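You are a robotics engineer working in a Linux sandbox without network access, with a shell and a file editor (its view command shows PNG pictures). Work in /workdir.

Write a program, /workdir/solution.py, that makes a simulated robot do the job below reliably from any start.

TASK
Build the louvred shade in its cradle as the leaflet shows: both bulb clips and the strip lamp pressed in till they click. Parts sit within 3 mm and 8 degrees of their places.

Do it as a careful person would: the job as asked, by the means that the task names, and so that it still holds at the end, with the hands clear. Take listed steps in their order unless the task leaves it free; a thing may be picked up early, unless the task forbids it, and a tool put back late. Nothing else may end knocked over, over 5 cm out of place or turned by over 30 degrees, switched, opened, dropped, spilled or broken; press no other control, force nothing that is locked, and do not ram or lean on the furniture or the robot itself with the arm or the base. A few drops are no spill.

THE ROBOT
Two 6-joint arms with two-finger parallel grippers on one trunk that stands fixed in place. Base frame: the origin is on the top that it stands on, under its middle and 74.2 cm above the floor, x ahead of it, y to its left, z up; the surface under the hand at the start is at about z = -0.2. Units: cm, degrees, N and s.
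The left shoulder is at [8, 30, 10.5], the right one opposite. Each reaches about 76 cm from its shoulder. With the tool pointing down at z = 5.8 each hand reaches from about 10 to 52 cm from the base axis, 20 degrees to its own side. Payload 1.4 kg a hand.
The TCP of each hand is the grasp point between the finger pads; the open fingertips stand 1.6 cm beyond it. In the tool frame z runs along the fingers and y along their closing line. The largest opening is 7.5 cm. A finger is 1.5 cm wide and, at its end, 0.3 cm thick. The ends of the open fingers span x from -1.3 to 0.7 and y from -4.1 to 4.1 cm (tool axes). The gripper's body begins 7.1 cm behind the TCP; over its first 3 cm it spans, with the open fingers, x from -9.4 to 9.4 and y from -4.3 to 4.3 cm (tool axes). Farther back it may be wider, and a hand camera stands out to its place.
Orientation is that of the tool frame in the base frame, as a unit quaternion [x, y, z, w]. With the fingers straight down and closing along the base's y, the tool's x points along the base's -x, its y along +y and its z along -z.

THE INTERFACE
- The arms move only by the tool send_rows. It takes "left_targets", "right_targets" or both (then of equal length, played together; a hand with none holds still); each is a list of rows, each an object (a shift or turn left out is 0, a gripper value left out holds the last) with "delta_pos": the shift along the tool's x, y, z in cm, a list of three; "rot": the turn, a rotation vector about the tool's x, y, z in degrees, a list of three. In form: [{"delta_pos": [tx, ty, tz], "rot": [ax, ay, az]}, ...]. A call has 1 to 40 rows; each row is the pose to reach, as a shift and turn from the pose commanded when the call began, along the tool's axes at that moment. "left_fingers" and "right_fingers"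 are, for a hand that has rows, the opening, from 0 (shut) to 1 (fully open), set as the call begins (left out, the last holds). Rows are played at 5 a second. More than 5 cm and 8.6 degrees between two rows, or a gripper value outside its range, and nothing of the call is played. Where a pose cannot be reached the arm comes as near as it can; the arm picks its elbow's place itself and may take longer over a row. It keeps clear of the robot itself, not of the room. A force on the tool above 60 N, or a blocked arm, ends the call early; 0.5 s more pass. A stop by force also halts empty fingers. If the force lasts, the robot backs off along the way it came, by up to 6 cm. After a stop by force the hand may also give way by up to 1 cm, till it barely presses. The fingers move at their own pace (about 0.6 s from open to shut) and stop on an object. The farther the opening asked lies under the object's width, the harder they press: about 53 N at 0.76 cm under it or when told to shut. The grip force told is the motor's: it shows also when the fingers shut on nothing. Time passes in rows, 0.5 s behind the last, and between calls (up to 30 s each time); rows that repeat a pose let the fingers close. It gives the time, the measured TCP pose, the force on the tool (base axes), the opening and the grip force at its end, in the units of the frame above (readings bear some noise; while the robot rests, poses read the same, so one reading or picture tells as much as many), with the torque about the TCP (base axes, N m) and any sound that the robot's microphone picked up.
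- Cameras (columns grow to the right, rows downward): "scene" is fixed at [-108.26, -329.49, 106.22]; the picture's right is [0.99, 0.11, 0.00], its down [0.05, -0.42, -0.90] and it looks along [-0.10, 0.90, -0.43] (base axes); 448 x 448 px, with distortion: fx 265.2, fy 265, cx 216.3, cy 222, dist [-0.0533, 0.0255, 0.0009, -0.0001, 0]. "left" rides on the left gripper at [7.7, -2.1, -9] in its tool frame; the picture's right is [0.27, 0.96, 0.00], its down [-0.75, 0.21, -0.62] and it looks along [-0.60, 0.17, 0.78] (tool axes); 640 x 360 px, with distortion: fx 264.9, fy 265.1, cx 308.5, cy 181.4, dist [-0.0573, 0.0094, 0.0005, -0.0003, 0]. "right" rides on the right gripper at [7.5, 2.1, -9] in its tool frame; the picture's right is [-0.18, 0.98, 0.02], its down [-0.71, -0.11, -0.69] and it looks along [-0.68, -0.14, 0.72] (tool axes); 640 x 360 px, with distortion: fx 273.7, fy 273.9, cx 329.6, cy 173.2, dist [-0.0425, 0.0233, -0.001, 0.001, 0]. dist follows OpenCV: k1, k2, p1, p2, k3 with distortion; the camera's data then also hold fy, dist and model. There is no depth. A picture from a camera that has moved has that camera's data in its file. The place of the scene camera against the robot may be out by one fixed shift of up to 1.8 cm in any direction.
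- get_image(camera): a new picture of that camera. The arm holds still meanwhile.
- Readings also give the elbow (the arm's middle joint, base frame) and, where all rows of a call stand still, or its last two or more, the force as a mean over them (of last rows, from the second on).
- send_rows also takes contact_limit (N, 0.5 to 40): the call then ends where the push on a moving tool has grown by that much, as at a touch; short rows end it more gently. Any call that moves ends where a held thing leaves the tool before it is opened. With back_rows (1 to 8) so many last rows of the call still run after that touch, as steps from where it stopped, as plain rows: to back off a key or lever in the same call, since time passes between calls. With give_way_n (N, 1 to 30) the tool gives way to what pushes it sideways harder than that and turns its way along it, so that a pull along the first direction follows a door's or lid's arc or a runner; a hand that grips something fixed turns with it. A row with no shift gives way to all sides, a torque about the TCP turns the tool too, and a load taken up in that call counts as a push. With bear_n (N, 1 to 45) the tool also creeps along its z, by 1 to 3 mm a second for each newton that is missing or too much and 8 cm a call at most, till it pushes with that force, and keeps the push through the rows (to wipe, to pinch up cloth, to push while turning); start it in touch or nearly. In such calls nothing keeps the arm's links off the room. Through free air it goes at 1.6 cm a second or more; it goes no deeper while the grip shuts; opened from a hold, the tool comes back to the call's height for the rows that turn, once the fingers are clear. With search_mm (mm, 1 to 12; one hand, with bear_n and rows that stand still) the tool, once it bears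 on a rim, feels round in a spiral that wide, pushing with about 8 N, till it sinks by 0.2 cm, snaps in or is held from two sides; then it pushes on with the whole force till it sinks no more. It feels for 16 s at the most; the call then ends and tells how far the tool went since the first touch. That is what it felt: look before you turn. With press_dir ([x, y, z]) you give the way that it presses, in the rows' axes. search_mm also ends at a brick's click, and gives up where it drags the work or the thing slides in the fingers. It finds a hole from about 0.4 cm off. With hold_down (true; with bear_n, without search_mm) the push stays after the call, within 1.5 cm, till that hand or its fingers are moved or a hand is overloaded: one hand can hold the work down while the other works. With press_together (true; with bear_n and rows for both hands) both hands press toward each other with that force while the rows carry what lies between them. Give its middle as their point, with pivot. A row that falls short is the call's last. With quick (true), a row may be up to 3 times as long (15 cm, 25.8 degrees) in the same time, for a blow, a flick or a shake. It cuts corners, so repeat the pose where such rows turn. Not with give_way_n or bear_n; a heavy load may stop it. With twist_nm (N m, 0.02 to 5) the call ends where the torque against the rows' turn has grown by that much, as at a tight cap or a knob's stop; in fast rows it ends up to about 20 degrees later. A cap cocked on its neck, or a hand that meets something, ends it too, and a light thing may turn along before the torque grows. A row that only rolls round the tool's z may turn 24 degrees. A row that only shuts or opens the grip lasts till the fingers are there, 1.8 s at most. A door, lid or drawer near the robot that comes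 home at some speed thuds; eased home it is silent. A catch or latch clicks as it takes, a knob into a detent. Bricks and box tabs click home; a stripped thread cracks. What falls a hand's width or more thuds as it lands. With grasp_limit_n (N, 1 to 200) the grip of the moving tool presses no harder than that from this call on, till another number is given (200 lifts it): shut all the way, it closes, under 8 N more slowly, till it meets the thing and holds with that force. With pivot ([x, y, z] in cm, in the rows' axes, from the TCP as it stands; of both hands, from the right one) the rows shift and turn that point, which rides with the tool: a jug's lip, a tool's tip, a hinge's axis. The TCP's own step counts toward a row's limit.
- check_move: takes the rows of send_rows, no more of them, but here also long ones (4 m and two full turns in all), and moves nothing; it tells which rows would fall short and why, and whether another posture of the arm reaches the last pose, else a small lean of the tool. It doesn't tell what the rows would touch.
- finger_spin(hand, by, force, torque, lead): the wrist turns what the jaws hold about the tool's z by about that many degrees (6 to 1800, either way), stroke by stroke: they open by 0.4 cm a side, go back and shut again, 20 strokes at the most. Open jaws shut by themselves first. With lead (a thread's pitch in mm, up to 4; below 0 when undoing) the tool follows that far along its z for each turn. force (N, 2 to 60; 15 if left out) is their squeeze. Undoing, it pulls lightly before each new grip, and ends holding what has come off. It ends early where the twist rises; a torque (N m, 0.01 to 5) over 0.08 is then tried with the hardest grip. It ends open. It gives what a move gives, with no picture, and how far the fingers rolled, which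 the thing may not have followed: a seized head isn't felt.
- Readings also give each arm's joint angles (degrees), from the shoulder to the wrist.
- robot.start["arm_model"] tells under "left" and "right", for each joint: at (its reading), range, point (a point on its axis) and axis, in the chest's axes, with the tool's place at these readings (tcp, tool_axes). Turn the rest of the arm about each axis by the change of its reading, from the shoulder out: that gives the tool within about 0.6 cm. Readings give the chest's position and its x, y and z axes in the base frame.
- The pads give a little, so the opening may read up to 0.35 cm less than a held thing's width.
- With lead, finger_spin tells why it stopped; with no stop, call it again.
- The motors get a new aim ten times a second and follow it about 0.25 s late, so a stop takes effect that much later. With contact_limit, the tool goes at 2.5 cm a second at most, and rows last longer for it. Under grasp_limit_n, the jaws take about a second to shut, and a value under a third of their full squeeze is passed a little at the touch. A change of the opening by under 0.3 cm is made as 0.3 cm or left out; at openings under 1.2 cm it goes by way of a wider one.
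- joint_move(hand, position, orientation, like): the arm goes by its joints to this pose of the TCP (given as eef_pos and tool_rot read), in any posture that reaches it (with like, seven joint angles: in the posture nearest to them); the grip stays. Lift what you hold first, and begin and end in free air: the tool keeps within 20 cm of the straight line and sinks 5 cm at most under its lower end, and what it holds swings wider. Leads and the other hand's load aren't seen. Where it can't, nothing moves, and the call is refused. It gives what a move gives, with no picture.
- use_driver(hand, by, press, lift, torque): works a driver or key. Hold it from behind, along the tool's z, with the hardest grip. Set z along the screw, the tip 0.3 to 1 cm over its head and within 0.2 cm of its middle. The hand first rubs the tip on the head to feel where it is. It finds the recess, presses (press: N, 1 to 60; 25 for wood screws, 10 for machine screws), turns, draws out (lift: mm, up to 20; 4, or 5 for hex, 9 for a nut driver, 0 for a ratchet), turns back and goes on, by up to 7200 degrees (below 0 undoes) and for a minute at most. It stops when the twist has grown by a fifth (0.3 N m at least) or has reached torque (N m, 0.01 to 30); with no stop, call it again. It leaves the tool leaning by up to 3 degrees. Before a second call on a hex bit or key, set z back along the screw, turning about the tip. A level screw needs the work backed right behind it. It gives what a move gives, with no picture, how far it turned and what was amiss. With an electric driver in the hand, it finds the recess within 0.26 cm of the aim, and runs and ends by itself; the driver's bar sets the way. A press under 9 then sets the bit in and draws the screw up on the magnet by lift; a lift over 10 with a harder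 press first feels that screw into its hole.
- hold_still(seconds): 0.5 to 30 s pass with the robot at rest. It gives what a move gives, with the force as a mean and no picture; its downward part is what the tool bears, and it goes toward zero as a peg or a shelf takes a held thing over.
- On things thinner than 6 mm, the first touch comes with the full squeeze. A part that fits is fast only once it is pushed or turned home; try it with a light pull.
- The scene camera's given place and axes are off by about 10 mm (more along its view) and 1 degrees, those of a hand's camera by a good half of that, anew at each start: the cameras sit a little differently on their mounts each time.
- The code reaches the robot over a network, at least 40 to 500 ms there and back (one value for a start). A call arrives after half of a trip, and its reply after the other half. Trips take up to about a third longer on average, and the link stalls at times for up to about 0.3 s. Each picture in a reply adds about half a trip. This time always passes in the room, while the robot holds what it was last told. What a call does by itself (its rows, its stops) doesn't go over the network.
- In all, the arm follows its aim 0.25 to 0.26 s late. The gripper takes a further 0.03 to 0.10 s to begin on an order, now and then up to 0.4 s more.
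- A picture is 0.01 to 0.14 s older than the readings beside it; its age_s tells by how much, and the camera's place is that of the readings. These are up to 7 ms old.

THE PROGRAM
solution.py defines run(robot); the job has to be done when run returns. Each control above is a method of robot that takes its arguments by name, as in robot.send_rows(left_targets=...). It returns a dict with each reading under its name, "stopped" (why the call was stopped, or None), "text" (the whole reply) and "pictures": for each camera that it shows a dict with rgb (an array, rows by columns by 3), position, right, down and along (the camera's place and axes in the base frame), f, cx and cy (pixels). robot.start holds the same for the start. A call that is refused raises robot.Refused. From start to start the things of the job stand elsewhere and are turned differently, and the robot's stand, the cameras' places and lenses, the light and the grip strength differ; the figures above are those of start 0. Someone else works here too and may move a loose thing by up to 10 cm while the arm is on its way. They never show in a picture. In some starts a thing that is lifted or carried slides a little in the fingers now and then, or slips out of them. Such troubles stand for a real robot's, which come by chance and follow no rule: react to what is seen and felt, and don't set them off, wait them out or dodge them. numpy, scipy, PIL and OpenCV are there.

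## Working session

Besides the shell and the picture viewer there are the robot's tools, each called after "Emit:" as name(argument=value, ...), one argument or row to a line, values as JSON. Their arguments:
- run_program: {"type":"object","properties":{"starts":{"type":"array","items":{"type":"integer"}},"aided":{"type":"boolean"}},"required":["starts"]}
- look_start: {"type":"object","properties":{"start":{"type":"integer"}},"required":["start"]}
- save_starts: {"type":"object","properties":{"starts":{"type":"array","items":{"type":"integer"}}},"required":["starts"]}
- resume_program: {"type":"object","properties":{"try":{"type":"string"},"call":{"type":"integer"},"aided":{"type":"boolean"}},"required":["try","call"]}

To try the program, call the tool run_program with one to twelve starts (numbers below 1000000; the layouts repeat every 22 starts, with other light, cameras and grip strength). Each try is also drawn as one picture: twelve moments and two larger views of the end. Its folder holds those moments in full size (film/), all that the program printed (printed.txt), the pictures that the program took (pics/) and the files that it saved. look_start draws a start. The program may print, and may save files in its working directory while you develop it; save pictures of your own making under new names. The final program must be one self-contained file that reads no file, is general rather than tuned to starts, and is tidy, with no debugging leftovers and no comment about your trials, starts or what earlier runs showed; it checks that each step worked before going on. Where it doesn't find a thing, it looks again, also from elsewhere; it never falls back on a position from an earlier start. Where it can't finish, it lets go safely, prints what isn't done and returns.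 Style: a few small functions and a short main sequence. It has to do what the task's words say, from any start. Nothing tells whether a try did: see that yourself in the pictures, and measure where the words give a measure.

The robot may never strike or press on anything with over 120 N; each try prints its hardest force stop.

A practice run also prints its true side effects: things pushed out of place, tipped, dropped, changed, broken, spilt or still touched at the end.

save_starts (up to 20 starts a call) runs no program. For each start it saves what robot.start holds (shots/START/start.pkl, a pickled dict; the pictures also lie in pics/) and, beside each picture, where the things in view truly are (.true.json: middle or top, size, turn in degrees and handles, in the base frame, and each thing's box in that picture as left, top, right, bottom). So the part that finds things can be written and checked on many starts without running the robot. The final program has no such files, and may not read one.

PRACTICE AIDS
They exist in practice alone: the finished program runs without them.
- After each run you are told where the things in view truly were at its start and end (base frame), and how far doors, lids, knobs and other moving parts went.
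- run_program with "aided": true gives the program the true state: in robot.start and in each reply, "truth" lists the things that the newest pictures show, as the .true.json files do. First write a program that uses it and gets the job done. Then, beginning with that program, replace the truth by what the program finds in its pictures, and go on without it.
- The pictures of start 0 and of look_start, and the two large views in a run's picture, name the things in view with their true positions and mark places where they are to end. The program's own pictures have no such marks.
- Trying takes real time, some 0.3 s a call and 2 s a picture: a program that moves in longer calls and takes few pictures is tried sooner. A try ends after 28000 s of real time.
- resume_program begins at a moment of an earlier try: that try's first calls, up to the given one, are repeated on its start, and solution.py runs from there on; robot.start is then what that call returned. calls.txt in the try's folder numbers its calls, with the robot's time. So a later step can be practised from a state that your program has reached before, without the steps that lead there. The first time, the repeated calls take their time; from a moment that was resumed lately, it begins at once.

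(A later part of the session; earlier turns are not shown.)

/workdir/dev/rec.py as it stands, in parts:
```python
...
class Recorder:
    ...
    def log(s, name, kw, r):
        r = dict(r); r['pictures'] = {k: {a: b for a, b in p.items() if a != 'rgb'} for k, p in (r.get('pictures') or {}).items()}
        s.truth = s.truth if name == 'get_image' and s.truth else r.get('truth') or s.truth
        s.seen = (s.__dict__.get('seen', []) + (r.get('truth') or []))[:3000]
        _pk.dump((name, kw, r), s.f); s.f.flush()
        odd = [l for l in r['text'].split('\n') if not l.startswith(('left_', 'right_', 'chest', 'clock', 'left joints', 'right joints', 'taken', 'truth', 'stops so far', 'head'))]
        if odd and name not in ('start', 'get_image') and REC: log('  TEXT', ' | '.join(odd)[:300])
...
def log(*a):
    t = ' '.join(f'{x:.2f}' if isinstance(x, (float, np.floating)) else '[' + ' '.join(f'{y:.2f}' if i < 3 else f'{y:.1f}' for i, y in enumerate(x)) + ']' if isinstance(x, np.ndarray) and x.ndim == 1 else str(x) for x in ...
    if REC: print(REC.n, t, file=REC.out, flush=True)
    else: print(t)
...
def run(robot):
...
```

View /workdir/pics/m.png

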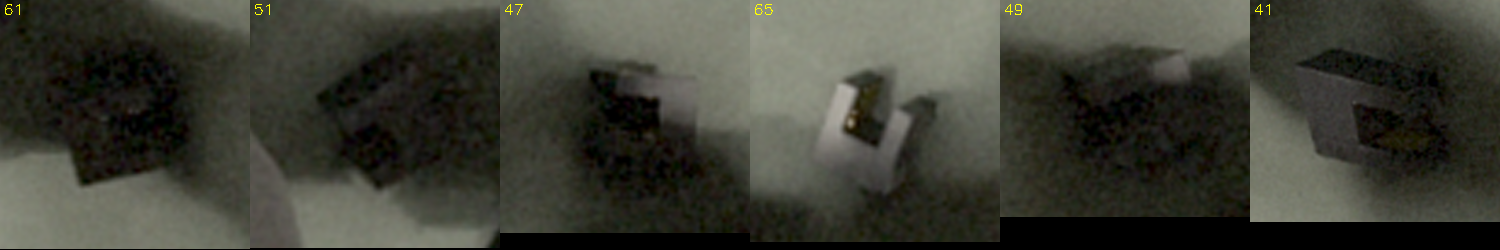

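```bash
cd /workdir && cat > dev/p <<'E'
#!/bin/bash
# p run.. : compact summary of insertions
for r in "$@"; do echo "-- $r"; awk '/===/{printf "\n%s %s: ", $1,substr($4,1,4); k=0;c=0} / peck /{k++} / down /{gsub(/[][]|T\(|\)/,""); if(k<4) printf "p%d y%s/%s z%s/%s ", k,$4,$10,$5,$11} / check /{gsub(/[][]|T\(|\)/,""); if(c!=$1&&!($3=="trough"&&$1>300)) printf "| v%s %s (%s %s %s) T %s %s %s ", $4,$5,$7,$8,$9,$10,$11,$12; c=$1}' runs/$r/log.txt | sed 's/-\?0\.00/0/g; s/\b0\././g' | tail -n +${FROM:-2} | cut -c1-180; echo; done
E
chmod +x dev/p; dev/p 018_start7 018_start8 018_start10; dev/l 018_start2 190 236 "view" 30
```

```text
-- 018_start7
66 trou: p1 y0.03/-6.4, z0.17/3.4 | v2 .35 (.09 -.03 .09) T T37.7, -6.4, 3.4 
88 refl: p2 y0.02/-.09 z0.82/.83 | v2 .54 (.03 -.04 .02) T .01 -.10 .03 
122 clip: p1 y0.06/.05 z0.21/.18 
210 clip: p2 y0.10/.02 z0.08/.23 
277 lamp: p1 y0.15/0 z0.12/.12 
298 chee: p1 y0.15/.02 z0.02/.05 | v2 .45 (-.02 .01 -.04) T -.09 .01 .05 
325 chee: p1 y0.12/.02 z-.01/.11 | v2 .37 (0 .04 -.01) T -.01 0 .09 
351 louv: p1 y-.07/-.02 z0.08/.09 | v2 .56 (-.13 -.03 .10) T -.12 -.03 0 
379 louv: p1 y0.12/.08 z0.04/.01 | v2 .55 (-.13 .04 .09) T -.05 -.02 .01 
404 louv: p1 y0.10/.06 z0.11/0 | v2 .58 (.03 .06 .07) T .02 .06 0 
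430 louv: p1 y0.15/.05 z0.10/-.01 | v2 .47 (-.10 .07 .09) T -.01 .04 -.01 
455 louv: p1 y0.10/-.07 z0.17/.07 | v2 .51 (.03 .09 .11) T .07 -.08 -.03 | v4 .39 (.02 -.04 .10) T .06 -.07 -.02 
493 louv: | v2 .48 (-.05 0 -.05) T .03 .08 -.03 

-- 018_start8
86 trou: p1 y0.18/-4.9, z0.10/3.6 | v2 .38 (.06 -.01 .12) T T38.2, -5.0, 3.5 
110 refl: | v2 .52 (-.03 .01 -.02) T 0 0 .06 
175 clip: p1 y-.04/-.13 z-.04/.24 
256 clip: p1 y-.20/-.02 z0.14/.15 
317 lamp: p1 y-.01/.10 z0.13/.15 
341 chee: p3 y0.04/.09 z0.06/.08 | v2 .44 (-.01 -.02 -.01) T -.09 .06 .07 
397 chee: p1 y0.05/.12 z0.11/.09 | v2 .56 (.03 .07 -.14) T .10 .02 .02 | v4 .55 (.03 .04 .07) T .10 -.02 0 
433 louv: p1 y-.08/.13 z0.10/.01 | v2 .52 (.18 .16 -.12) T .01 .13 .01 | v4 .59 (.03 .09 .01) T .01 .13 0 
470 louv: p1 y-.11/-.04 z0.09/0 | v2 .43 (.09 0 -.17) T -.04 -.04 0 | v4 .60 (.04 -.03 .03) T -.04 -.02 .01 
506 louv: p1 y-.25/-.01 z0.14/.12 | v2 .40 (.17 -.03 -.06) T .02 -.01 .02 
534 louv: p1 y-.23/-.09 z0.10/.12 | v2 .63 (-.02 -.07 .07) T -.03 -.10 .03 
562 louv: p2 y-.08/-.07 z-.02/.03 | v2 .46 (0 -.02 .07) T .02 -.05 .03 
599 louv: p1 y0.02/-.03 z-.02/.04 | v2 .54 (-.06 -.09 .15) T -.03 -.02 .05 | v4 .51 (0 -.07 .11) T -.02 -.04 .03 

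-- 018_start10
69 trou: p1 y0.14/-7.1, z0.07/4.2 | v2 .37 (.08 .06 .06) T T38.3, -7.1, 4.1 
92 refl: p1 y0.02/-.11 z0.79/.71 | v2 .52 (.01 -.10 -.03) T .09 -.11 .01 
118 clip: p1 y-.01/-.02 z0.17/.22 
176 clip: p1 y-.01/-.08 z0.18/.19 
237 lamp: p1 y0.09/.10 z0.13/.16 
261 chee: p1 y0.08/.08 z0.10/.14 | v2 .47 (-.01 -.04 0) T 0 .08 .12 
284 chee: p1 y-.16/-.08 z0.25/.17 | v2 .41 (.04 .01 -.08) T .11 .02 .08 
312 louv: p1 y-.19/-.12 z0.09/.04 | v2 .58 (.03 .01 -.12) T -.06 -.09 .02 
342 louv: p1 y-.10/-.08 z0.13/.13 | v2 .38 (.15 -.06 -.08) T 0 -.08 .02 
364 louv: p1 y-.09/-.07 z0.11/.04 | v2 .44 (.03 -.07 .10) T -.04 -.08 .04 
388 louv: p1 y-.14/-.05 z0.16/.15 | v2 .46 (-.03 -.10 .10) T -.08 -.05 .05 | v4 .44 (-.06 -.10 .09) T -.07 -.05 .05 
422 louv: p1 y-.20/-.13 z0.26/.16 | v2 .54 (-.05 -.16 .15) T -.02 -.13 .06 | v4 .41 (0 -.10 .06) T -.01 -.12 .04 
455 louv: p1 y-.14/-.09 z0.20/.17 | v2 .45 (.03 -.09 .14) T .04 -.10 .06 | v4 .48 (-.02 -.07 .09) T .05 -.11 .05 

211 find clip .47 .30 [13.42 -24.98 .67]
211 plan 2 right 64.01 3.88 [17.51 -6.75 .82 90.7 52.4 -90.7] cpu 33
213 seen [.03 -.03 .01 0 0 .1]
218 grip [.16 -.10 -.31 .3 .6 .2] 2.64 2.68
219 load .13
220 in hand [-.03 -.07 -.01 -1.0 .3 -.6]
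220 plan 2 right 12.41 3.88 [21.15 -13.17 .82 110.4 29.6 -110.4] cpu 34
222 in hand [-.02 -.01 .01 -.6 .9 -.3]
228 plan 1 right 49.25 4.58 [20.07 -8.23 .28 -20.9 12.1 118.6] cpu 35
230 seen [-.01 .05 0 -.2 0 -.4]
233   TEXT right hand out of reach, approached as far as the arm can: row 4 (row 4: the arm would meet the robot's body; short by .9 cm and 0 degrees)
234 TROUBLE the arm fell short
234 plan 1 right 67.82 4.58 [20.07 -8.23 .28 -20.9 12.1 118.6] cpu 35
236 seen [0 -.01 0 0 0 -.1]
```

```bash
cd /workdir && wc -l src/*.py && cat src/i_find.py
```

```text
   84 src/a_geom.py
  124 src/b_shapes.py
  106 src/c_parts.py
   75 src/d_kin.py
   60 src/e_view.py
  260 src/f_world.py
  165 src/g_arm.py
   78 src/h_calib.py
  201 src/i_find.py
  103 src/j_move.py
   93 src/k_plan.py
  463 src/l_job.py
   19 src/m_main.py
 1831 total
# ---------------------------------------------------------------- finding things

DIRECTIONS, LEVEL = 12, 0.4
FOUND = 0.3    # the likeness from which a thing counts as seen
SEEN = 0.2    # the same, where it is expected
CERTAIN = collections.defaultdict(lambda: 0.38, {REFLECTOR: 0.48, LAMP: 0.45})    # and from which a search ends
FLAT = np.array([0.4, 0.4, 0.01, 0.03, 0.03, 3])    # doubt about a thing that lies flat, and about any other
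LOOSE = np.array([0.4, 0.4, 0.15, 1.5, 1.5, 4])


def edge_pixels(world, view):
    """The picture's edges beside the hand: rays to them and to a pixel along them, and their clearness."""
    gx, gy = (cv2.Sobel(view.colour, cv2.CV_16S, *d) for d in ((1, 0), (0, 1)))
    free = beside_hand(world, view, 5)
    v, u = np.nonzero(cv2.Canny(gx, gy, 16 * view.grain, 24 * view.grain, L2gradient=True) & free)
    slopes = np.stack([gx[v, u], gy[v, u]], -1) / 8
    slope = slopes[np.arange(len(u)), norm(slopes).argmax(1)]
    uv = np.c_[u, v].astype(float)
    clear = norm(slope) ** 2 / (norm(slope) ** 2 + (3 * view.grain) ** 2)
    return view.rays(uv), view.rays(uv + unit(slope)[:, ::-1] * [1, -1]), clear, free


class Chart:
    """The level edges that many views agree on, by height, direction and place above a patch of table."""

    def __init__(self, world, views, low, high, cell):
        self.low, self.cell, self.maps = np.array(low), cell, {}
        self.cells = tuple(np.ceil((np.array(high) - low) / cell).astype(int))
        self.cameras, columns = [], []
        for view in views:
            view.edges = view.edges or edge_pixels(world, view)
            C = world.pose(view)
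            a, b = (rays @ C[:3, :3].T for rays in view.edges[:2])
            steep = a[:, 2] < -0.35
            lean, run = -a[steep, :2] / a[steep, 2:], (a[:, :2] / a[:, 2:] - b[:, :2] / b[:, 2:])[steep]
            direction = np.round(np.arctan2(run[:, 1], run[:, 0]) * DIRECTIONS / np.pi) % DIRECTIONS
            weight = (view.edges[2] * a[:, 2] ** 2)[steep] * norm(run)
            columns.append(np.c_[np.tile(C[:3, 3], (len(lean), 1)), lean, direction, weight])
            self.cameras.append((view, C))
        self.edges = np.vstack(columns).astype(np.float32)

    def cover(self, z):
        """How well each place at that height is seen."""
        coarse = np.array(self.cells) // 6 + 1
        xy = self.low + (np.moveaxis(np.indices(coarse), 0, -1) + 0.5) * self.cell * self.cells / coarse
        points, total = np.dstack([xy, np.full(coarse, z)]), 0
        for view, C in self.cameras:
            local = apply(inv(C), points)
            total += sample(view.edges[3], view.pixels(local)) * view.shows(local) * ((C[2, 3] - z) / norm(local)) ** 2
        return cv2.resize(total.astype(np.float32), self.cells[::-1])

    def level(self, index):
        if index not in self.maps:
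            drop = self.edges[:, 2] - index * LEVEL
            at = np.round((self.edges[:, :2] + self.edges[:, 3:5] * drop[:, None] - self.low) / self.cell).astype(int)
            on = np.all((at >= 0) & (at < self.cells), 1)
            flat = np.ravel_multi_index((self.edges[on, 5].astype(int), *at[on].T), (DIRECTIONS, *self.cells))
            lines = np.bincount(flat, self.edges[on, 6] * drop[on] / self.cell, DIRECTIONS * np.prod(self.cells))
            lines = lines.reshape(-1, *self.cells).astype(np.float32) / (self.cover(index * LEVEL) + 0.7)
            lines += 0.5 * (np.roll(lines, 1, 0) + np.roll(lines, -1, 0))
            ridges = [np.minimum(cv2.GaussianBlur(m, (0, 0), 0.8), 0.4) - cv2.GaussianBlur(m, (0, 0), 3) for m in lines]
            self.maps[index] = np.int8(np.clip(np.round(250 * np.array(ridges)), -127, 127))
        return self.maps[index]

    def scores(self, points, tangents):
        """How well edge points fit when shifted to each place."""
        at = np.round(points / [self.cell, self.cell, LEVEL]).astype(int)
        direction = np.round(np.arctan2(tangents[:, 1], tangents[:, 0]) * DIRECTIONS / np.pi).astype(int) % DIRECTIONS
        pad, (w, h) = abs(at[:, :2]).max(), self.cells
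        total = np.zeros((w + 2 * pad, h + 2 * pad), np.int16)
        for (x, y, z), d in zip(at, direction):
            total[pad - x:pad - x + w, pad - y:pad - y + h] += self.level(z)[d]
        return total[pad:pad + w, pad:pad + h] / np.float32(90 * len(at))

    def search(self, shape, rests, scales):
        """The best fits of a shape that lies in one of the rests, as (score, pose, scale), best first."""
        best, which, tried = np.zeros(self.cells, np.float32), np.zeros(self.cells, int), []
        for rest in rests:
            points, tangents = level_edges(shape, rest)
            step = min(15, 130 * self.cell / norm(points[:, :2]).max())
            span = 180 if abs(rest[2, 2]) > 0.999 else 360
            for scale, yaw in itertools.product(scales, np.arange(0, span, step)):
                T = turn('z', yaw)
                score = self.scores(apply(T, points) * scale, apply(T, tangents))
                which[score > best] = len(tried)
                best = np.maximum(best, score)
                tried.append((T @ pose(rest[:3, 3] * scale, rest[:3, :3]), scale))
        peaks = np.argwhere((best == cv2.dilate(best, np.ones((7, 7)))) & (best > 0.04))
        return [(best[x, y], shift(*(self.low + self.cell * np.array([x, y]))) @ tried[which[x, y]][0],
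                 tried[which[x, y]][1]) for x, y in peaks[np.argsort(-best[tuple(peaks.T)])[:400]]]


def level_edges(shape, rest):
    """A sample of the level edge points of a lying shape, each as likely as it is to be seen from above."""
    seen = []
    for eye in apply(inv(rest), np.vstack([circle(0, 0, 33, 8, 3), circle(0, 0, 33, 20, 7)])):
        i = shape.facing(eye)
        i = i[abs(shape.tangents[i] @ rest[2, :3]) < 0.45]
        seen.append(i[~shape.hides(eye, shape.points[i], -0.02)])
    i = np.sort(np.concatenate(seen))
    i = i[np.linspace(0, len(i) - 1, min(160, len(i) // 15)).astype(int)]
    return apply(rest, shape.points[i]), shape.tangents[i] @ rest[:3, :3].T


def tint(world, views, body):
    """How warm (red against blue) the body's place looks, and how light against the rest of the pictures."""
    shape, colours = body.shape, [np.zeros((0, 3))]
    blend = np.random.default_rng(0).dirichlet(np.full(len(shape.solids[0]), 0.3), 25)
    points = apply(world.pose(body), blend @ shape.solids[0] * world.size(body))
    for view in views:
        seen = points[world.in_sight(view, points, solids=world.jaws[view.side])]
        if len(seen):
            colours.append(sample(view.rgb, view.pixels(apply(inv(world.pose(view)), seen))) / view.grey)
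    colours = np.vstack(colours)
    if len(colours) < 8:
        return 0, 0
    return np.median((colours[:, 0] - colours[:, 2]) / (colours.sum(1) + 0.05)), np.percentile(colours.mean(1), 70)


def clashes(world, body):
    """Whether the body lies inside another, well inside a keep-off zone, or where another of its kind is."""
    points = apply(world.sized_pose(body), body.shape.skin)
    return points[:, 0].mean() < 4 or any(
        other.shape.clearance(apply(np.linalg.inv(world.sized_pose(other)), points), 0)
        < (-0.35 if len(other.shape.points) else -1.5)
        or other.kind is body.kind and norm(world.middle(other) - world.middle(body)) < 1.5
        for other in world.located() if other is not body)


def best_views(world, views, body, count):
    points = apply(world.pose(body), body.shape.skin[::len(body.shape.skin) // 20] * world.size(body))
    worth = {v: world.in_sight(v, points, solids=world.jaws[v.side]).mean() ** 2
             / norm(world.pose(v)[:3, 3] - points.mean(0)) for v in views}
    return sorted((v for v in views if worth[v]), key=worth.get)[-count:]


def likeness(world, views, body):
    """The support of the body's edges; nothing if its colour is wrong or it lies inside something."""
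    warmth, lightness = tint(world, views, body)
    kind = body.kind
    if kind.warmth[0] < warmth < kind.warmth[1] and kind.lightness[0] < lightness < kind.lightness[1]:
        return world.support(views, body) * (not clashes(world, body))
    return 0


def choose(world, body, views, guesses, spread, least, tries=6):
    """Fits the body from each plausible guess (pose, scale). Keeps the best if it has the least likeness asked for."""
    start, results = world.save(), []
    for T, scale in guesses:
        world.restore(start)
        body.size = scale if body.size else None
        world.put(body, None, T, spread)
        near = not clashes(world, body) and best_views(world, views, body, 7)
        if near and likeness(world, near, body):
            world.fit(near, [body])
            results.append((likeness(world, near, body), world.save()))
            if len(results) == tries:
                break
    score, state = max(results, key=lambda r: r[0], default=(0, start))
    log_found(world, body, score, least, state)
    world.restore(state if score > least else start)
    return score > least


def laid_flat(world, body, T):
    """The pose in which the body would come to rest on the table from the pose T."""
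    rest = max(body.kind.rests, key=lambda R: R[2, :3] @ T[2, :3])
    x, y, _ = apply(T, body.shape.middle * world.size(body))
    return shift(x, y) @ turn('z', untwist(T @ inv(rest))[5]) @ scaled(rest, world.size(body))


def lies_flat(world, body):
    off = untwist(inv(laid_flat(world, body, world.pose(body))) @ world.pose(body))
    return body.kind is not LAMP and norm(off[:3]) < 0.35 and np.radians(norm(off[3:])) * body.shape.radius < 0.5


def is_hidden(world, view, body):
    points = apply(world.sized_pose(body), body.shape.skin)
    return world.in_sight(view, points, solids=[s for s in world.solids() if s is not body]).mean() < 0.9 / body.shape.radius


def track(world, views, body, spreads, frame=None, beside=()):
    """Refits a body and those beside it to fresh views. Tells whether the body is seen.

    It is taken to have shifted, by the small or the large one of the spreads, only if that fits clearly better.
    """
    start, results = world.save(), []
    for spread, blurs in zip((np.zeros(6), *spreads), ((4, 2, 1.2), (4, 2, 1.2), (12, 7, 4, 2, 1.2))):
        world.restore(start)
        world.loosen(body, spread, frame)
        world.fit(views, [body, *beside] if results or body.parent not in SIDES else beside, blurs)
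        support = np.mean([world.support([view], body) for view in views])
        for view in views:
            world.adopt(view)
        results.append((support - 0.04 * len(results), world.save()))
    score, state = max(results, key=lambda r: r[0])
    world.restore(state if score > SEEN else results[0][1] if beside else start)
    log_view(world, views, body, beside, [r[0] for r in results], start)
    return score > SEEN
```

```bash
cd /workdir && cat src/l_job.py
```

```text
# ---------------------------------------------------------------- the job

SURVEY = [(10, -5, 105, 72, 0, 0), (22, -5, 105, 58, 15, 35), (55, 0, 100, 72, 0, 55), (45, -10, 118, 55, -15, 0),
          (35, 5, 95, 75, 20, -35), (75, 8, 88, 85, 38, -90), (55, 12, 84, 80, 30, -80), (35, 6, 90, 85, 38, -100),
          (30, -18, 116, 85, 38, -90), (60, -18, 122, 80, 45, -90), (0, -20, 118, 85, -38, 90),
          (30, -15, 113, 85, -45, 90), (48, 10, 86, 85, -38, 80), (27, 14, 82, 78, -30, 105), (3, 8, 88, 85, -38, 90)]
FIXED = np.full(6, 0.001)
IN_HAND = np.array([[0.1, 0.05, 0.02, 0.7, 1.5, 0.7], [0.4, 0.05, 0.25, 1, 8, 1]])    # z along the line of sight
SEATED = np.array([0.1, 0.1, 0.05, 0.5, 0.3, 0.4])
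TOLERANCE = 0.25

# x, z: a part's place in what carries it. clear, entry, release: the heights above that place at which it
# is clear of everything, has to be lined up, and is let go. dip: how far below the entry it is tried.
# play: the shifts and the turn that the entry allows. clicks: whether it snaps in.
Seat = collections.namedtuple('Seat', 'kind x z clear entry release dip play clicks')
SEATS = [Seat(TROUGH, 0, 1.03, 5, 2.6, 0, 0.8, (0.3, 0.3, 1.5), False),
         Seat(REFLECTOR, 0, 0.3, 6.5, 1.22, 0.75, 0.65, (0.15, 0.15, 0.7), False),
         *[Seat(CLIP, x, 0.4, 6.5, 1.12, 0, 0.8, (0.13, 0.13, 3), True) for x in (-PIN_X, PIN_X)],
         Seat(LAMP, 0, 2.35, 5.8, 1.55, 0, 0.9, (0.25, 0.25, 1.2), True),
         *[Seat(CHEEK, x, 0.4, 6.3, 1.2, 0, 0.85, (0.08, 0.15, 1), False) for x in (-CHEEK_X, CHEEK_X)],
         *[Seat(LOUVRE, x, 3.9, 4, 1.2, 0, 0.85, (0.065, 0.2, 0.9), False) for x in LOUVRE_XS]]


def grid(xs, ys, step):
    return box(np.arange(*xs, step), np.arange(*ys, step), [0])


class Bench:
    """The robot at its bench: what it knows, and how it finds things."""

    def __init__(self, robot):
        self.robot, self.world = robot, World()
        self.arms = [Arm(robot, self.world, side) for side in SIDES]
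        self.arms[1].other, self.arms[0].other = self.arms
        self.cradle, self.rack, self.packet = (self.world.add(kind) for kind in (CRADLE, FULL_RACK, PACKET))
        self.parts = [self.world.add(seat.kind) for seat in SEATS]
        self.trough, self.packet.size = self.parts[0], 1
        self.models, self.area, self.spots = {}, grid((12, 56), (-50, 70), 4), None

    def fix(self, kind, T):
        body = self.world.add(kind)
        body.size = 1
        self.world.put(body, None, T, FIXED)
        return body

    def look_round(self):
        views = [View(side, self.robot.start['pictures'][side], self.world.postures) for side in SIDES]
        for arm in self.arms:
            arm.settle()
            arm.follow([arm.rest])
        for arm in self.arms:
            for i, q in enumerate(SURVEY):
                arm.follow([arm.mirror(q)], gap=FULL_GAP if i < 2 else 3 if i < 4 else 0)
                views.append(arm.look())
            arm.follow([arm.rest])
            self.models[arm.side] = views[-1]
        return views

    def survey(self):
        """Calibrates the arms and finds the cradle, the room's limits and the parts."""
        world, views = self.world, self.look_round()
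        points = calibrate(world, self.arms, views)
        easel = self.fix(EASEL, easel_pose(points, range(-180, 1), np.median(points, 0)))
        self.fix(FEET, np.eye(4))
        self.find_cradle(views)
        self.mark_out(easel, points)
        self.face_cradle()
        views = scan(self.arms, self.models, self.area, views, 10)
        chart = self.chart(views, self.area, CRADLE)
        if not self.find(self.rack, views, chart):
            self.seek(self.rack)
        self.unpack_rack()
        for body in [p for p in self.parts if p.kind in (TROUGH, REFLECTOR, LAMP)] + [self.packet]:
            self.find(body, views, chart)
        chart = self.chart(views, self.area, CLIP)
        for body in [p for p in self.parts if p.kind is CLIP]:
            self.find(body, views, chart)

    def chart(self, views, points, kind):
        border = kind.shape.radius / 2 + 3
        return Chart(self.world, views, points.min(0)[:2] - border, points.max(0)[:2] + border,
                     0.3 if kind.shape.radius > 8 else 0.17)

    def find(self, body, views, chart, least=FOUND, hints=()):
        world, spread = self.world, FLAT if body is self.rack else LOOSE
        guesses = chart.search(body.shape, body.kind.rests, (0.94, 1, 1.06) if body.size else [world.scale])
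        found = choose(world, body, views, [(T, 1) for T in hints] + [guess[1:] for guess in guesses], spread, least)
        if found and body in self.parts and lies_flat(world, body):
            world.put(body, None, laid_flat(world, body, world.pose(body)), FLAT)
            world.fit(best_views(world, views, body, 7), [body])
        return found

    def find_cradle(self, views):
        """The cradle gives the kit's scale and the table's height."""
        world = self.world
        for _ in range(3):
            guesses = self.chart(views, self.area, CRADLE).search(CRADLE.shape, CRADLE.rests, (0.94, 0.98, 1.02, 1.06))
            world.x[0] = guesses[0][2]
            if choose(world, self.cradle, views, [guess[1:] for guess in guesses], FLAT, FOUND):
                return world.fit(views, [self.cradle])
            views += scan(self.arms, self.models, grid((20, 45), (-20, 36), 4), [], 6)
        raise Trouble('the cradle is not to be seen')

    def mark_out(self, easel, points):
        """Sets the bounds of the work, from the cradle and the leaflet behind it."""
        world, T = self.world, self.world.pose(self.cradle)
        T = T if T[:3, 1] @ world.pose(easel)[:3, 1] > 0 else T @ turn('z', 180)
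        parallel = T[:3, 1] @ world.pose(easel)[:3, 1] > 0.99
        world.put(easel, None, easel_pose(points, untwist(T if parallel else world.pose(easel))[5:], T[:3, 3]), FIXED)
        self.fix(WALL, T @ turn('z', 180) @ shift(x=54))
        area = apply(T, grid((-40, 41), (-30, 27), 4))
        reach = np.min([norm(area - arm.chain.base) for arm in self.arms], 0)
        outside = EASEL.shape.distances(apply(inv(world.pose(easel)), area)).min(1) > 0.5
        self.area, self.spots = area[(area[:, 0] > 9) & (reach < 56) & outside], apply(T, grid((-33, 22), (-21, 5), 3))
        log('cradle', untwist(T), world.scale, untwist(inv(T) @ world.pose(easel)))

    def face_cradle(self):
        """Turns the wrists in the arms' resting postures so that an idle camera sees the work from the side."""
        world = self.world
        points = apply(world.pose(self.cradle), box(range(-16, 17, 4), (-6, 0, 6), (2, 7, 12)))
        for arm in self.arms:
            options = [arm.mirror([*PARK[:3], 70, 0, roll]) for roll in range(-100, 101, 10)]
            cameras = world.base(arm.side) @ np.array([arm.chain.tool(q) for q in options]) @ world.mount(arm.side)
            arm.rest = options[np.sum(sightings(self.models[arm.side], cameras, points) ** 0.2, 1).argmax()]

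    def unpack_rack(self):
        world = self.world
        self.rack.shape = RACK.shape
        for kind, xs in RACK_SLOTS.items():
            for part, x in zip([p for p in self.parts if p.kind is kind], xs):
                T = world.pose(self.rack) @ scaled(shift(x, 0, 0.41), world.scale)
                world.put(part, None, T, [0.1, 0.2, 0.05, 1, 3, 1], T)

    def make_room(self):
        """Moves aside the loose parts that the seated trough would hem in."""
        for part, seat in zip(self.parts, SEATS):
            fitting = Fitting(self, part, seat)
            if part.kind in (REFLECTOR, CLIP, LAMP) and not fitting.lost and fitting.is_hemmed_in():
                fitting.persist(aside=True)

    def assign(self, indices):
        """Sorts alike parts so that each goes to the seat that suits it best."""
        parts = [self.parts[i] for i in indices]
        if len(parts) > 1:
            costs = [[Fitting(self, part, SEATS[i]).effort() for part in parts] for i in indices]
            for i, j in zip(indices, linear_sum_assignment(np.square(costs))[1]):
                self.parts[i] = parts[j]

    def overview(self):
        points = apply(self.world.pose(self.cradle), grid((-14, 15), (-4, 5), 4) + [0, 0, 4])
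        return scan(self.arms, self.models, points, [], 4)

    def seek(self, part):
        """Looks for a part round where it was, then farther out, then all over the bench, for the likeliest thing."""
        world, regions, hints, views = self.world, [(self.area, FOUND)], [], []
        if part.home is not None:
            hints, middle = [world.pose(part)], world.middle(part) * [1, 1, 0]
            regions[:0] = [(middle + grid((-r, r + 1), (-r, r + 1), r / 3), CERTAIN[part.kind]) for r in (11, 20)]
        part.parent = part.home = None
        for points, least in regions:
            views = scan(self.arms, self.models, points, views, 8 if least > FOUND else 20)
            if views and self.find(part, views, self.chart(views, points, part.kind), least, hints):
                return
        raise Trouble(f'the {part.kind.name} is not to be seen')


class Fitting:
    """Brings one part to its seat, whatever state it is in."""

    def __init__(self, bench, part, seat):
        self.bench, self.world, self.arms, self.part, self.seat = bench, bench.world, bench.arms, part, seat
        self.base = bench.cradle if part is bench.trough else bench.trough
        self.twin, self.plan, self.lost = np.eye(4), None, part.home is None

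    @property
    def arm(self):
        return self.plan.arm

    def place(self, height=0., offset=np.zeros(6)):
        """The part's pose at a height above its seat."""
        at = shift(self.seat.x, 0, self.seat.z + height)
        return self.world.pose(self.base) @ scaled(at, self.world.scale) @ twist(offset) @ self.twin

    def miss(self):
        """The part's shift and turn from its seat, along the trough's axes."""
        return untwist(self.twin @ inv(self.place()) @ self.world.pose(self.part) @ inv(self.twin))

    def tool_for(self, T):
        return T @ inv(self.world.pose(self.part)) @ self.arm.tool

    def run(self):
        """Fits the part. If that fails, it is set down."""
        if not self.persist():
            if self.part.parent in SIDES:
                self.persist(aside=True)
            raise Trouble(f'the {self.part.kind.name} would not go in')

    def persist(self, aside=False):
        """Tries again and again to fit the part, or only to move it aside. Tells whether it worked."""
        for arm in self.arms:
            arm.snags.clear()
        for _ in range(14):
            try:
                if self.advance(aside) or aside:
                    return True
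            except (Trouble, self.bench.robot.Refused) as trouble:
                print(f'{self.part.kind.name}: {trouble}')
                log_trouble(trouble)
                for arm in self.arms:
                    arm.snags.append(arm.tool)
                if self.part.parent in SIDES and not self.holds():
                    self.world.put(self.part, None, self.world.pose(self.part), FIXED)
                    self.arm.expect_load(0)
                    self.lost = True
        return False

    def holds(self):
        width = self.plan.grip.width
        return self.arm.squeeze > 10 and max(width / 3, width - 0.7) < self.arm.gap < width + 0.15

    def advance(self, aside):
        """Takes the part and either fits it or sets it down for a better grip. Tells whether it is fitted."""
        if self.lost:
            self.bench.seek(self.part)
            self.lost = False
        if self.part.parent not in SIDES:
            self.decide(aside)
            self.pick()
        if not self.decide(aside, self.plan):
            self.set_down(self.plan.goal)
            return False
        self.insert()
        self.let_go(self.base)
        self.check()
        return True

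    def goals(self, stage):
        """Where the part may go, as (cost, pose): into its seat (stage 0), upright on the table (1), or any way up (2)."""
        kind = self.part.kind
        if stage == 0:
            return [(40 * abs(twin[2, 1]), self.place(self.seat.release) @ inv(self.twin) @ twin) for twin in kind.twins]
        rests = [(0, rest) for rest in kind.rests[:3 if kind is CLIP else 1]]
        if kind is CLIP and stage == 1:
            rests = [(lean ** 2 / 30, lying(kind.shape, turn('y', lean))) for lean in (-25, -20, -10, 0, 10, 20, 25)]
        return resting_places(self.arms, self.part, self.bench.spots, rests)

    def effort(self):
        if self.lost:
            return 0
        plan = best_plan(self.arms, self.part, self.world.pose(self.part), self.goals(0), self.seat.clear)
        return plan.cost if plan else 150 + norm(self.miss()[:3])

    def way_from(self, T, stages, held=None):
        """The stage and plan of the first of the moves that bring the part from the pose T to its seat."""
        for stage in range(stages):
            goals = self.goals(stage)
            for _ in range(8):
                plan = goals and best_plan(self.arms, self.part, T, goals, 3 if stage else self.seat.clear, held)
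                if not plan:
                    break
                if stage == 0 or self.way_from(laid_flat(self.world, self.part, plan.goal), stage):
                    return stage, plan
                goals = [(cost, G) for cost, G in goals if norm(untwist(inv(G) @ plan.goal) * [4, 4, 4, 1, 1, 1]) > 50]

    def way_aside(self, held=None):
        goals = self.goals(2)
        plan = goals and best_plan(self.arms, self.part, self.world.pose(self.part), goals, 3, held)
        return plan and (2, plan)

    def is_hemmed_in(self):
        """Whether it is much easier to move the part aside now than to take it once the trough is seated."""
        world, T, start = self.world, self.world.pose(self.part), self.world.save()
        if apart(self.part.shape, (inv(world.pose(self.bench.cradle)) @ T)[None], CRADLE.shape, 6)[0] > 5:
            return False
        world.put(self.base, None, Fitting(self.bench, self.base, SEATS[0]).place(), FIXED)
        later = self.way_from(T, 3)
        world.restore(start)
        cost = later[1].cost if later else np.inf
        now = cost > 45 and self.way_aside()
        log('hemmed', self.part.kind.name, cost, now and now[1].cost)
        return now and now[1].cost < cost - 20

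    def decide(self, aside, held=None):
        """Makes a plan. Tells whether it leads straight to the seat."""
        way = not aside and self.way_from(self.world.pose(self.part), 3, held) or self.way_aside(held)
        if not way:
            self.lost = not held
            raise Trouble('there is no way to move it')
        stage, self.plan = way
        if stage == 0:
            self.twin = self.twin @ inv(self.place(self.seat.release)) @ self.plan.goal
        log('plan', stage, self.arm.side, self.plan.cost, self.plan.opening, untwist(self.plan.goal), f'cpu {_tm.process_time():.0f}') if not held or stage else 0
        return stage == 0

    def sight(self):
        """Looks where the part lies. If it is hidden or in a deep shadow, it is taken to be where it was."""
        world, part, view = self.world, self.part, self.arm.look()
        spread = FLAT if lies_flat(world, part) else LOOSE / 2
        if not (is_hidden(world, view, part) or track(world, [view], part, (spread, 2 * spread))
                or tint(world, [view], part)[1] < 0.45):
            self.lose('it is not where it was')

    def lose(self, how):
        self.lost = True
        raise Trouble(how)

    def pick(self):
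        world, arm, part, grip = self.world, self.arm, self.part, self.plan.grip
        park(arm.other)
        planned = world.pose(part) @ grip.pose
        travel(arm, arm.solve(approach(planned))[0], self.plan.opening)
        self.sight()
        T = world.pose(part) @ grip.pose
        log('seen', untwist(inv(planned) @ T))
        arm.glide(shift(z=1) @ T @ shift(z=-1))
        self.sight()
        T = world.pose(part) @ grip.pose
        arm.glide(shift(z=0.7) @ T @ shift(z=-0.7), T, free=False)
        if norm(arm.tool[:3, 3] - T[:3, 3]) > 0.35:
            arm.glide(T, free=False)
        arm.grip(0)
        slip = untwist(inv(T) @ arm.tool)
        log('grip', slip, arm.gap, grip.width)
        if not self.holds():
            self.let_go(None)
            self.lose('the fingers missed it')
        world.put(part, arm.side, arm.tool @ inv(grip.pose @ twist(slip * [1, 0, 1, 0, 1, 0])), FIXED)
        arm.expect_load(1)
        arm.clicks = 0
        arm.glide(shift(z=3) @ arm.tool)
        log('load', arm.lag[-1])
        if arm.tool[2, 3] < T[2, 3] + 1:
            self.let_go(None)
            self.lose('it is stuck')
        self.watch()

    def watch(self, beside=()):
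        """Looks how the part sits in the fingers, and where the things beside it are.

        A hand sees its plate edge on, so the other hand looks too.
        """
        log_before = inv(self.arm.tool) @ self.world.pose(self.part)
        if not self.holds():
            raise Trouble('it has slipped out')
        views = [self.arm.look(), *([self.arm.other.look()] if beside and self.part.kind in RACK_SLOTS else [])]
        track(self.world, views, self.part, IN_HAND, self.arm.tool @ shift(z=0.7) @ turn('y', -33), beside)
        log('in hand', untwist(inv(self.arm.tool) @ self.world.pose(self.part) @ inv(log_before)), *([self.miss(), log_truth(self)] if beside else []))
        if beside and self.world.support(views, self.base) < 0.1:
            raise Trouble(f'the {self.base.kind.name} is not in its place')

    def set_down(self, T):
        arm = self.arm
        travel(arm, arm.solve(self.tool_for(shift(z=2.5) @ T))[0])
        self.watch()
        arm.glide(self.tool_for(shift(z=0.8) @ T))
        arm.glide(self.tool_for(T), push=1, free=False)
        self.let_go(None)
        self.world.put(self.part, None, laid_flat(self.world, self.part, self.world.pose(self.part)), FLAT)
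        self.sight()

    def let_go(self, parent):
        arm, world = self.arm, self.world
        world.put(self.part, parent, world.pose(self.part), SEATED)
        arm.expect_load(0)
        arm.relax()
        wide = min(arm.gap + (0.55 if self.seat.release and parent else 1.1), FULL_GAP - 0.1)
        for _ in range(3):
            arm.grip(wide)
            if arm.gap > wide - 0.12:
                break
            log('wedged', wide, arm.gap)
            arm.grip(arm.gap - 0.4)    # fingers that spread against the trough would lift it
            if arm.squeeze < 4:
                break
            with contextlib.suppress(Trouble):
                arm.glide(shift(z=0.25) @ arm.tool, free=False)
        arm.glide(approach(arm.tool), free=False)

    def insert(self):
        arm, seat, beside = self.arm, self.seat, list({self.base, self.bench.cradle})
        travel(arm, arm.solve(self.tool_for(self.place(seat.clear)))[0])
        if self.base is self.bench.trough:
            self.world.loosen(self.base, SEATED, self.world.pose(self.base))
        self.watch(beside)
        arm.glide(self.tool_for(self.place(seat.clear - 1)), self.tool_for(self.place(seat.entry + 0.6)))
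        for attempt in range(10):
            arm.relax()
            self.watch(beside)
            offset = np.zeros(6)
            offset[[0, 1, 5]] = np.sin(attempt * np.array([2.4, 1.5, 3.9])) * seat.play * min(attempt / 2, 1.8)
            if self.peck(offset) and self.lower(min(0.4 + 0.15 * attempt, 0.95)):
                return
            arm.glide(self.tool_for(self.place(seat.entry + 0.6)))
        raise Trouble('it does not go in')

    def peck(self, offset):
        """Lines the part up with the wrist alone, then dips it with the shoulder alone. Tells whether it went in."""
        arm, seat = self.arm, self.seat
        weight = 1 / np.array([*seat.play[:2], 0.05, 4, 4, seat.play[2]])
        for trial in range(12):
            motions, need = self.motions(self.place(seat.entry, offset) @ inv(self.twin))
            left = need - motions[:, 1] * need[2] / motions[2, 1]
            if norm((left * weight)[[0, 1, 5]]) < 0.35 + trial / 30:
                break
            step = np.zeros(6)
            step[3:] = np.linalg.lstsq(motions[:, [1, 3, 4, 5]] * weight[:, None], need * weight, rcond=None)[0][1:]
            matters = abs(step) * norm(motions.T * weight)
            arm.nudge(np.clip(step, -3, 3) * (matters > min(0.2, 0.9 * matters.max())))
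        log('lined', trial, left, self.miss()[2])
        arm.nudge(np.eye(6)[1] * (need[2] - seat.dip) / motions[2, 1])
        log('peck', self.miss(), log_truth(self))
        return self.miss()[2] < seat.entry * self.world.scale - seat.dip / 2

    def motions(self, goal):
        """How the joints move the part, and how it has to move to the goal: at the height at which it enters."""
        level = shift(z=self.world.scale * (RIM - self.seat.z - self.seat.entry) * (self.part.kind in RACK_SLOTS))
        frame = inv(self.world.base(self.arm.side)) @ goal @ level
        motions = np.kron(np.eye(2), frame[:3, :3].T) @ self.arm.chain.screws(self.arm.q, frame[:3, 3])
        return motions, -untwist(inv(goal @ level) @ self.world.pose(self.part) @ inv(self.twin) @ level)

    def lower(self, leeway):
        """Lowers the part that has entered, and presses it if it has to click. Tells whether it is home."""
        arm, seat = self.arm, self.seat
        with contextlib.suppress(Trouble):
            T = self.place(seat.release, self.miss() * [0.5, 0.5, 0, 0, 0, 1])
            arm.glide(self.tool_for(T), push=0 if seat.release else 3, free=False)
            log('down', self.miss(), log_truth(self))
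            for push in range(8, 50, 8):
                if seat.clicks and not arm.clicks:
                    arm.play([arm.aim_for(arm.solve(self.tool_for(self.place()))[0], np.zeros(6), push)] * 3)
                    log('press', push, self.miss(), log_truth(self))
        return arm.clicks if seat.clicks else norm(self.miss()[1:3] - [0, seat.release]) < leeway

    def check(self):
        """Looks whether the part has stayed in its seat: from where the hands are, and if in doubt from several sides."""
        if self.seat.clicks or self.error([arm.look() for arm in self.arms]) < TOLERANCE / 2:
            return
        error = self.error(self.bench.overview())
        if error > TOLERANCE:
            self.lost = error > 1
            raise Trouble('it is not in its seat')

    def error(self, views):
        """How far the part is seen from its place, beyond what its seat allows. It is taken to be where it is seen."""
        world, part, plate = self.world, self.part, self.part.kind in RACK_SLOTS
        world.put(part, self.base, self.place(), FIXED)
        start, results = world.save(), []
        for spread, blurs in ((SEATED + plate * np.array([0, 0.2, 0.15, 1, 3, 0]), (4, 2, 1.2)), (LOOSE + 0.5, (12, 7, 4, 2, 1.2))):
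            world.restore(start)
            world.loosen(self.base, SEATED * (self.base is self.bench.trough), world.pose(self.base))
            world.loosen(part, spread, world.pose(part))
            world.fit(views, [part, self.base], blurs)
            results.append((world.support(views, part) * 0.7 ** len(results), world.save()))
        support, state = max(results, key=lambda r: r[0])
        world.restore(state)
        off = apply(inv(self.place()), world.middle(part)) - part.shape.middle * world.scale
        log('check', part.kind.name, len(views), np.array([r[0] for r in results]), self.twin[:3, :3] @ off, log_truth(self))
        error = norm(np.maximum(abs(off) - ([0.1, 0, 0] if plate else 0.15), 0)) if support > 0.15 else np.inf
        if error < TOLERANCE and part is not self.bench.trough:
            world.put(part, self.base, self.place(), FIXED)
        return error
```

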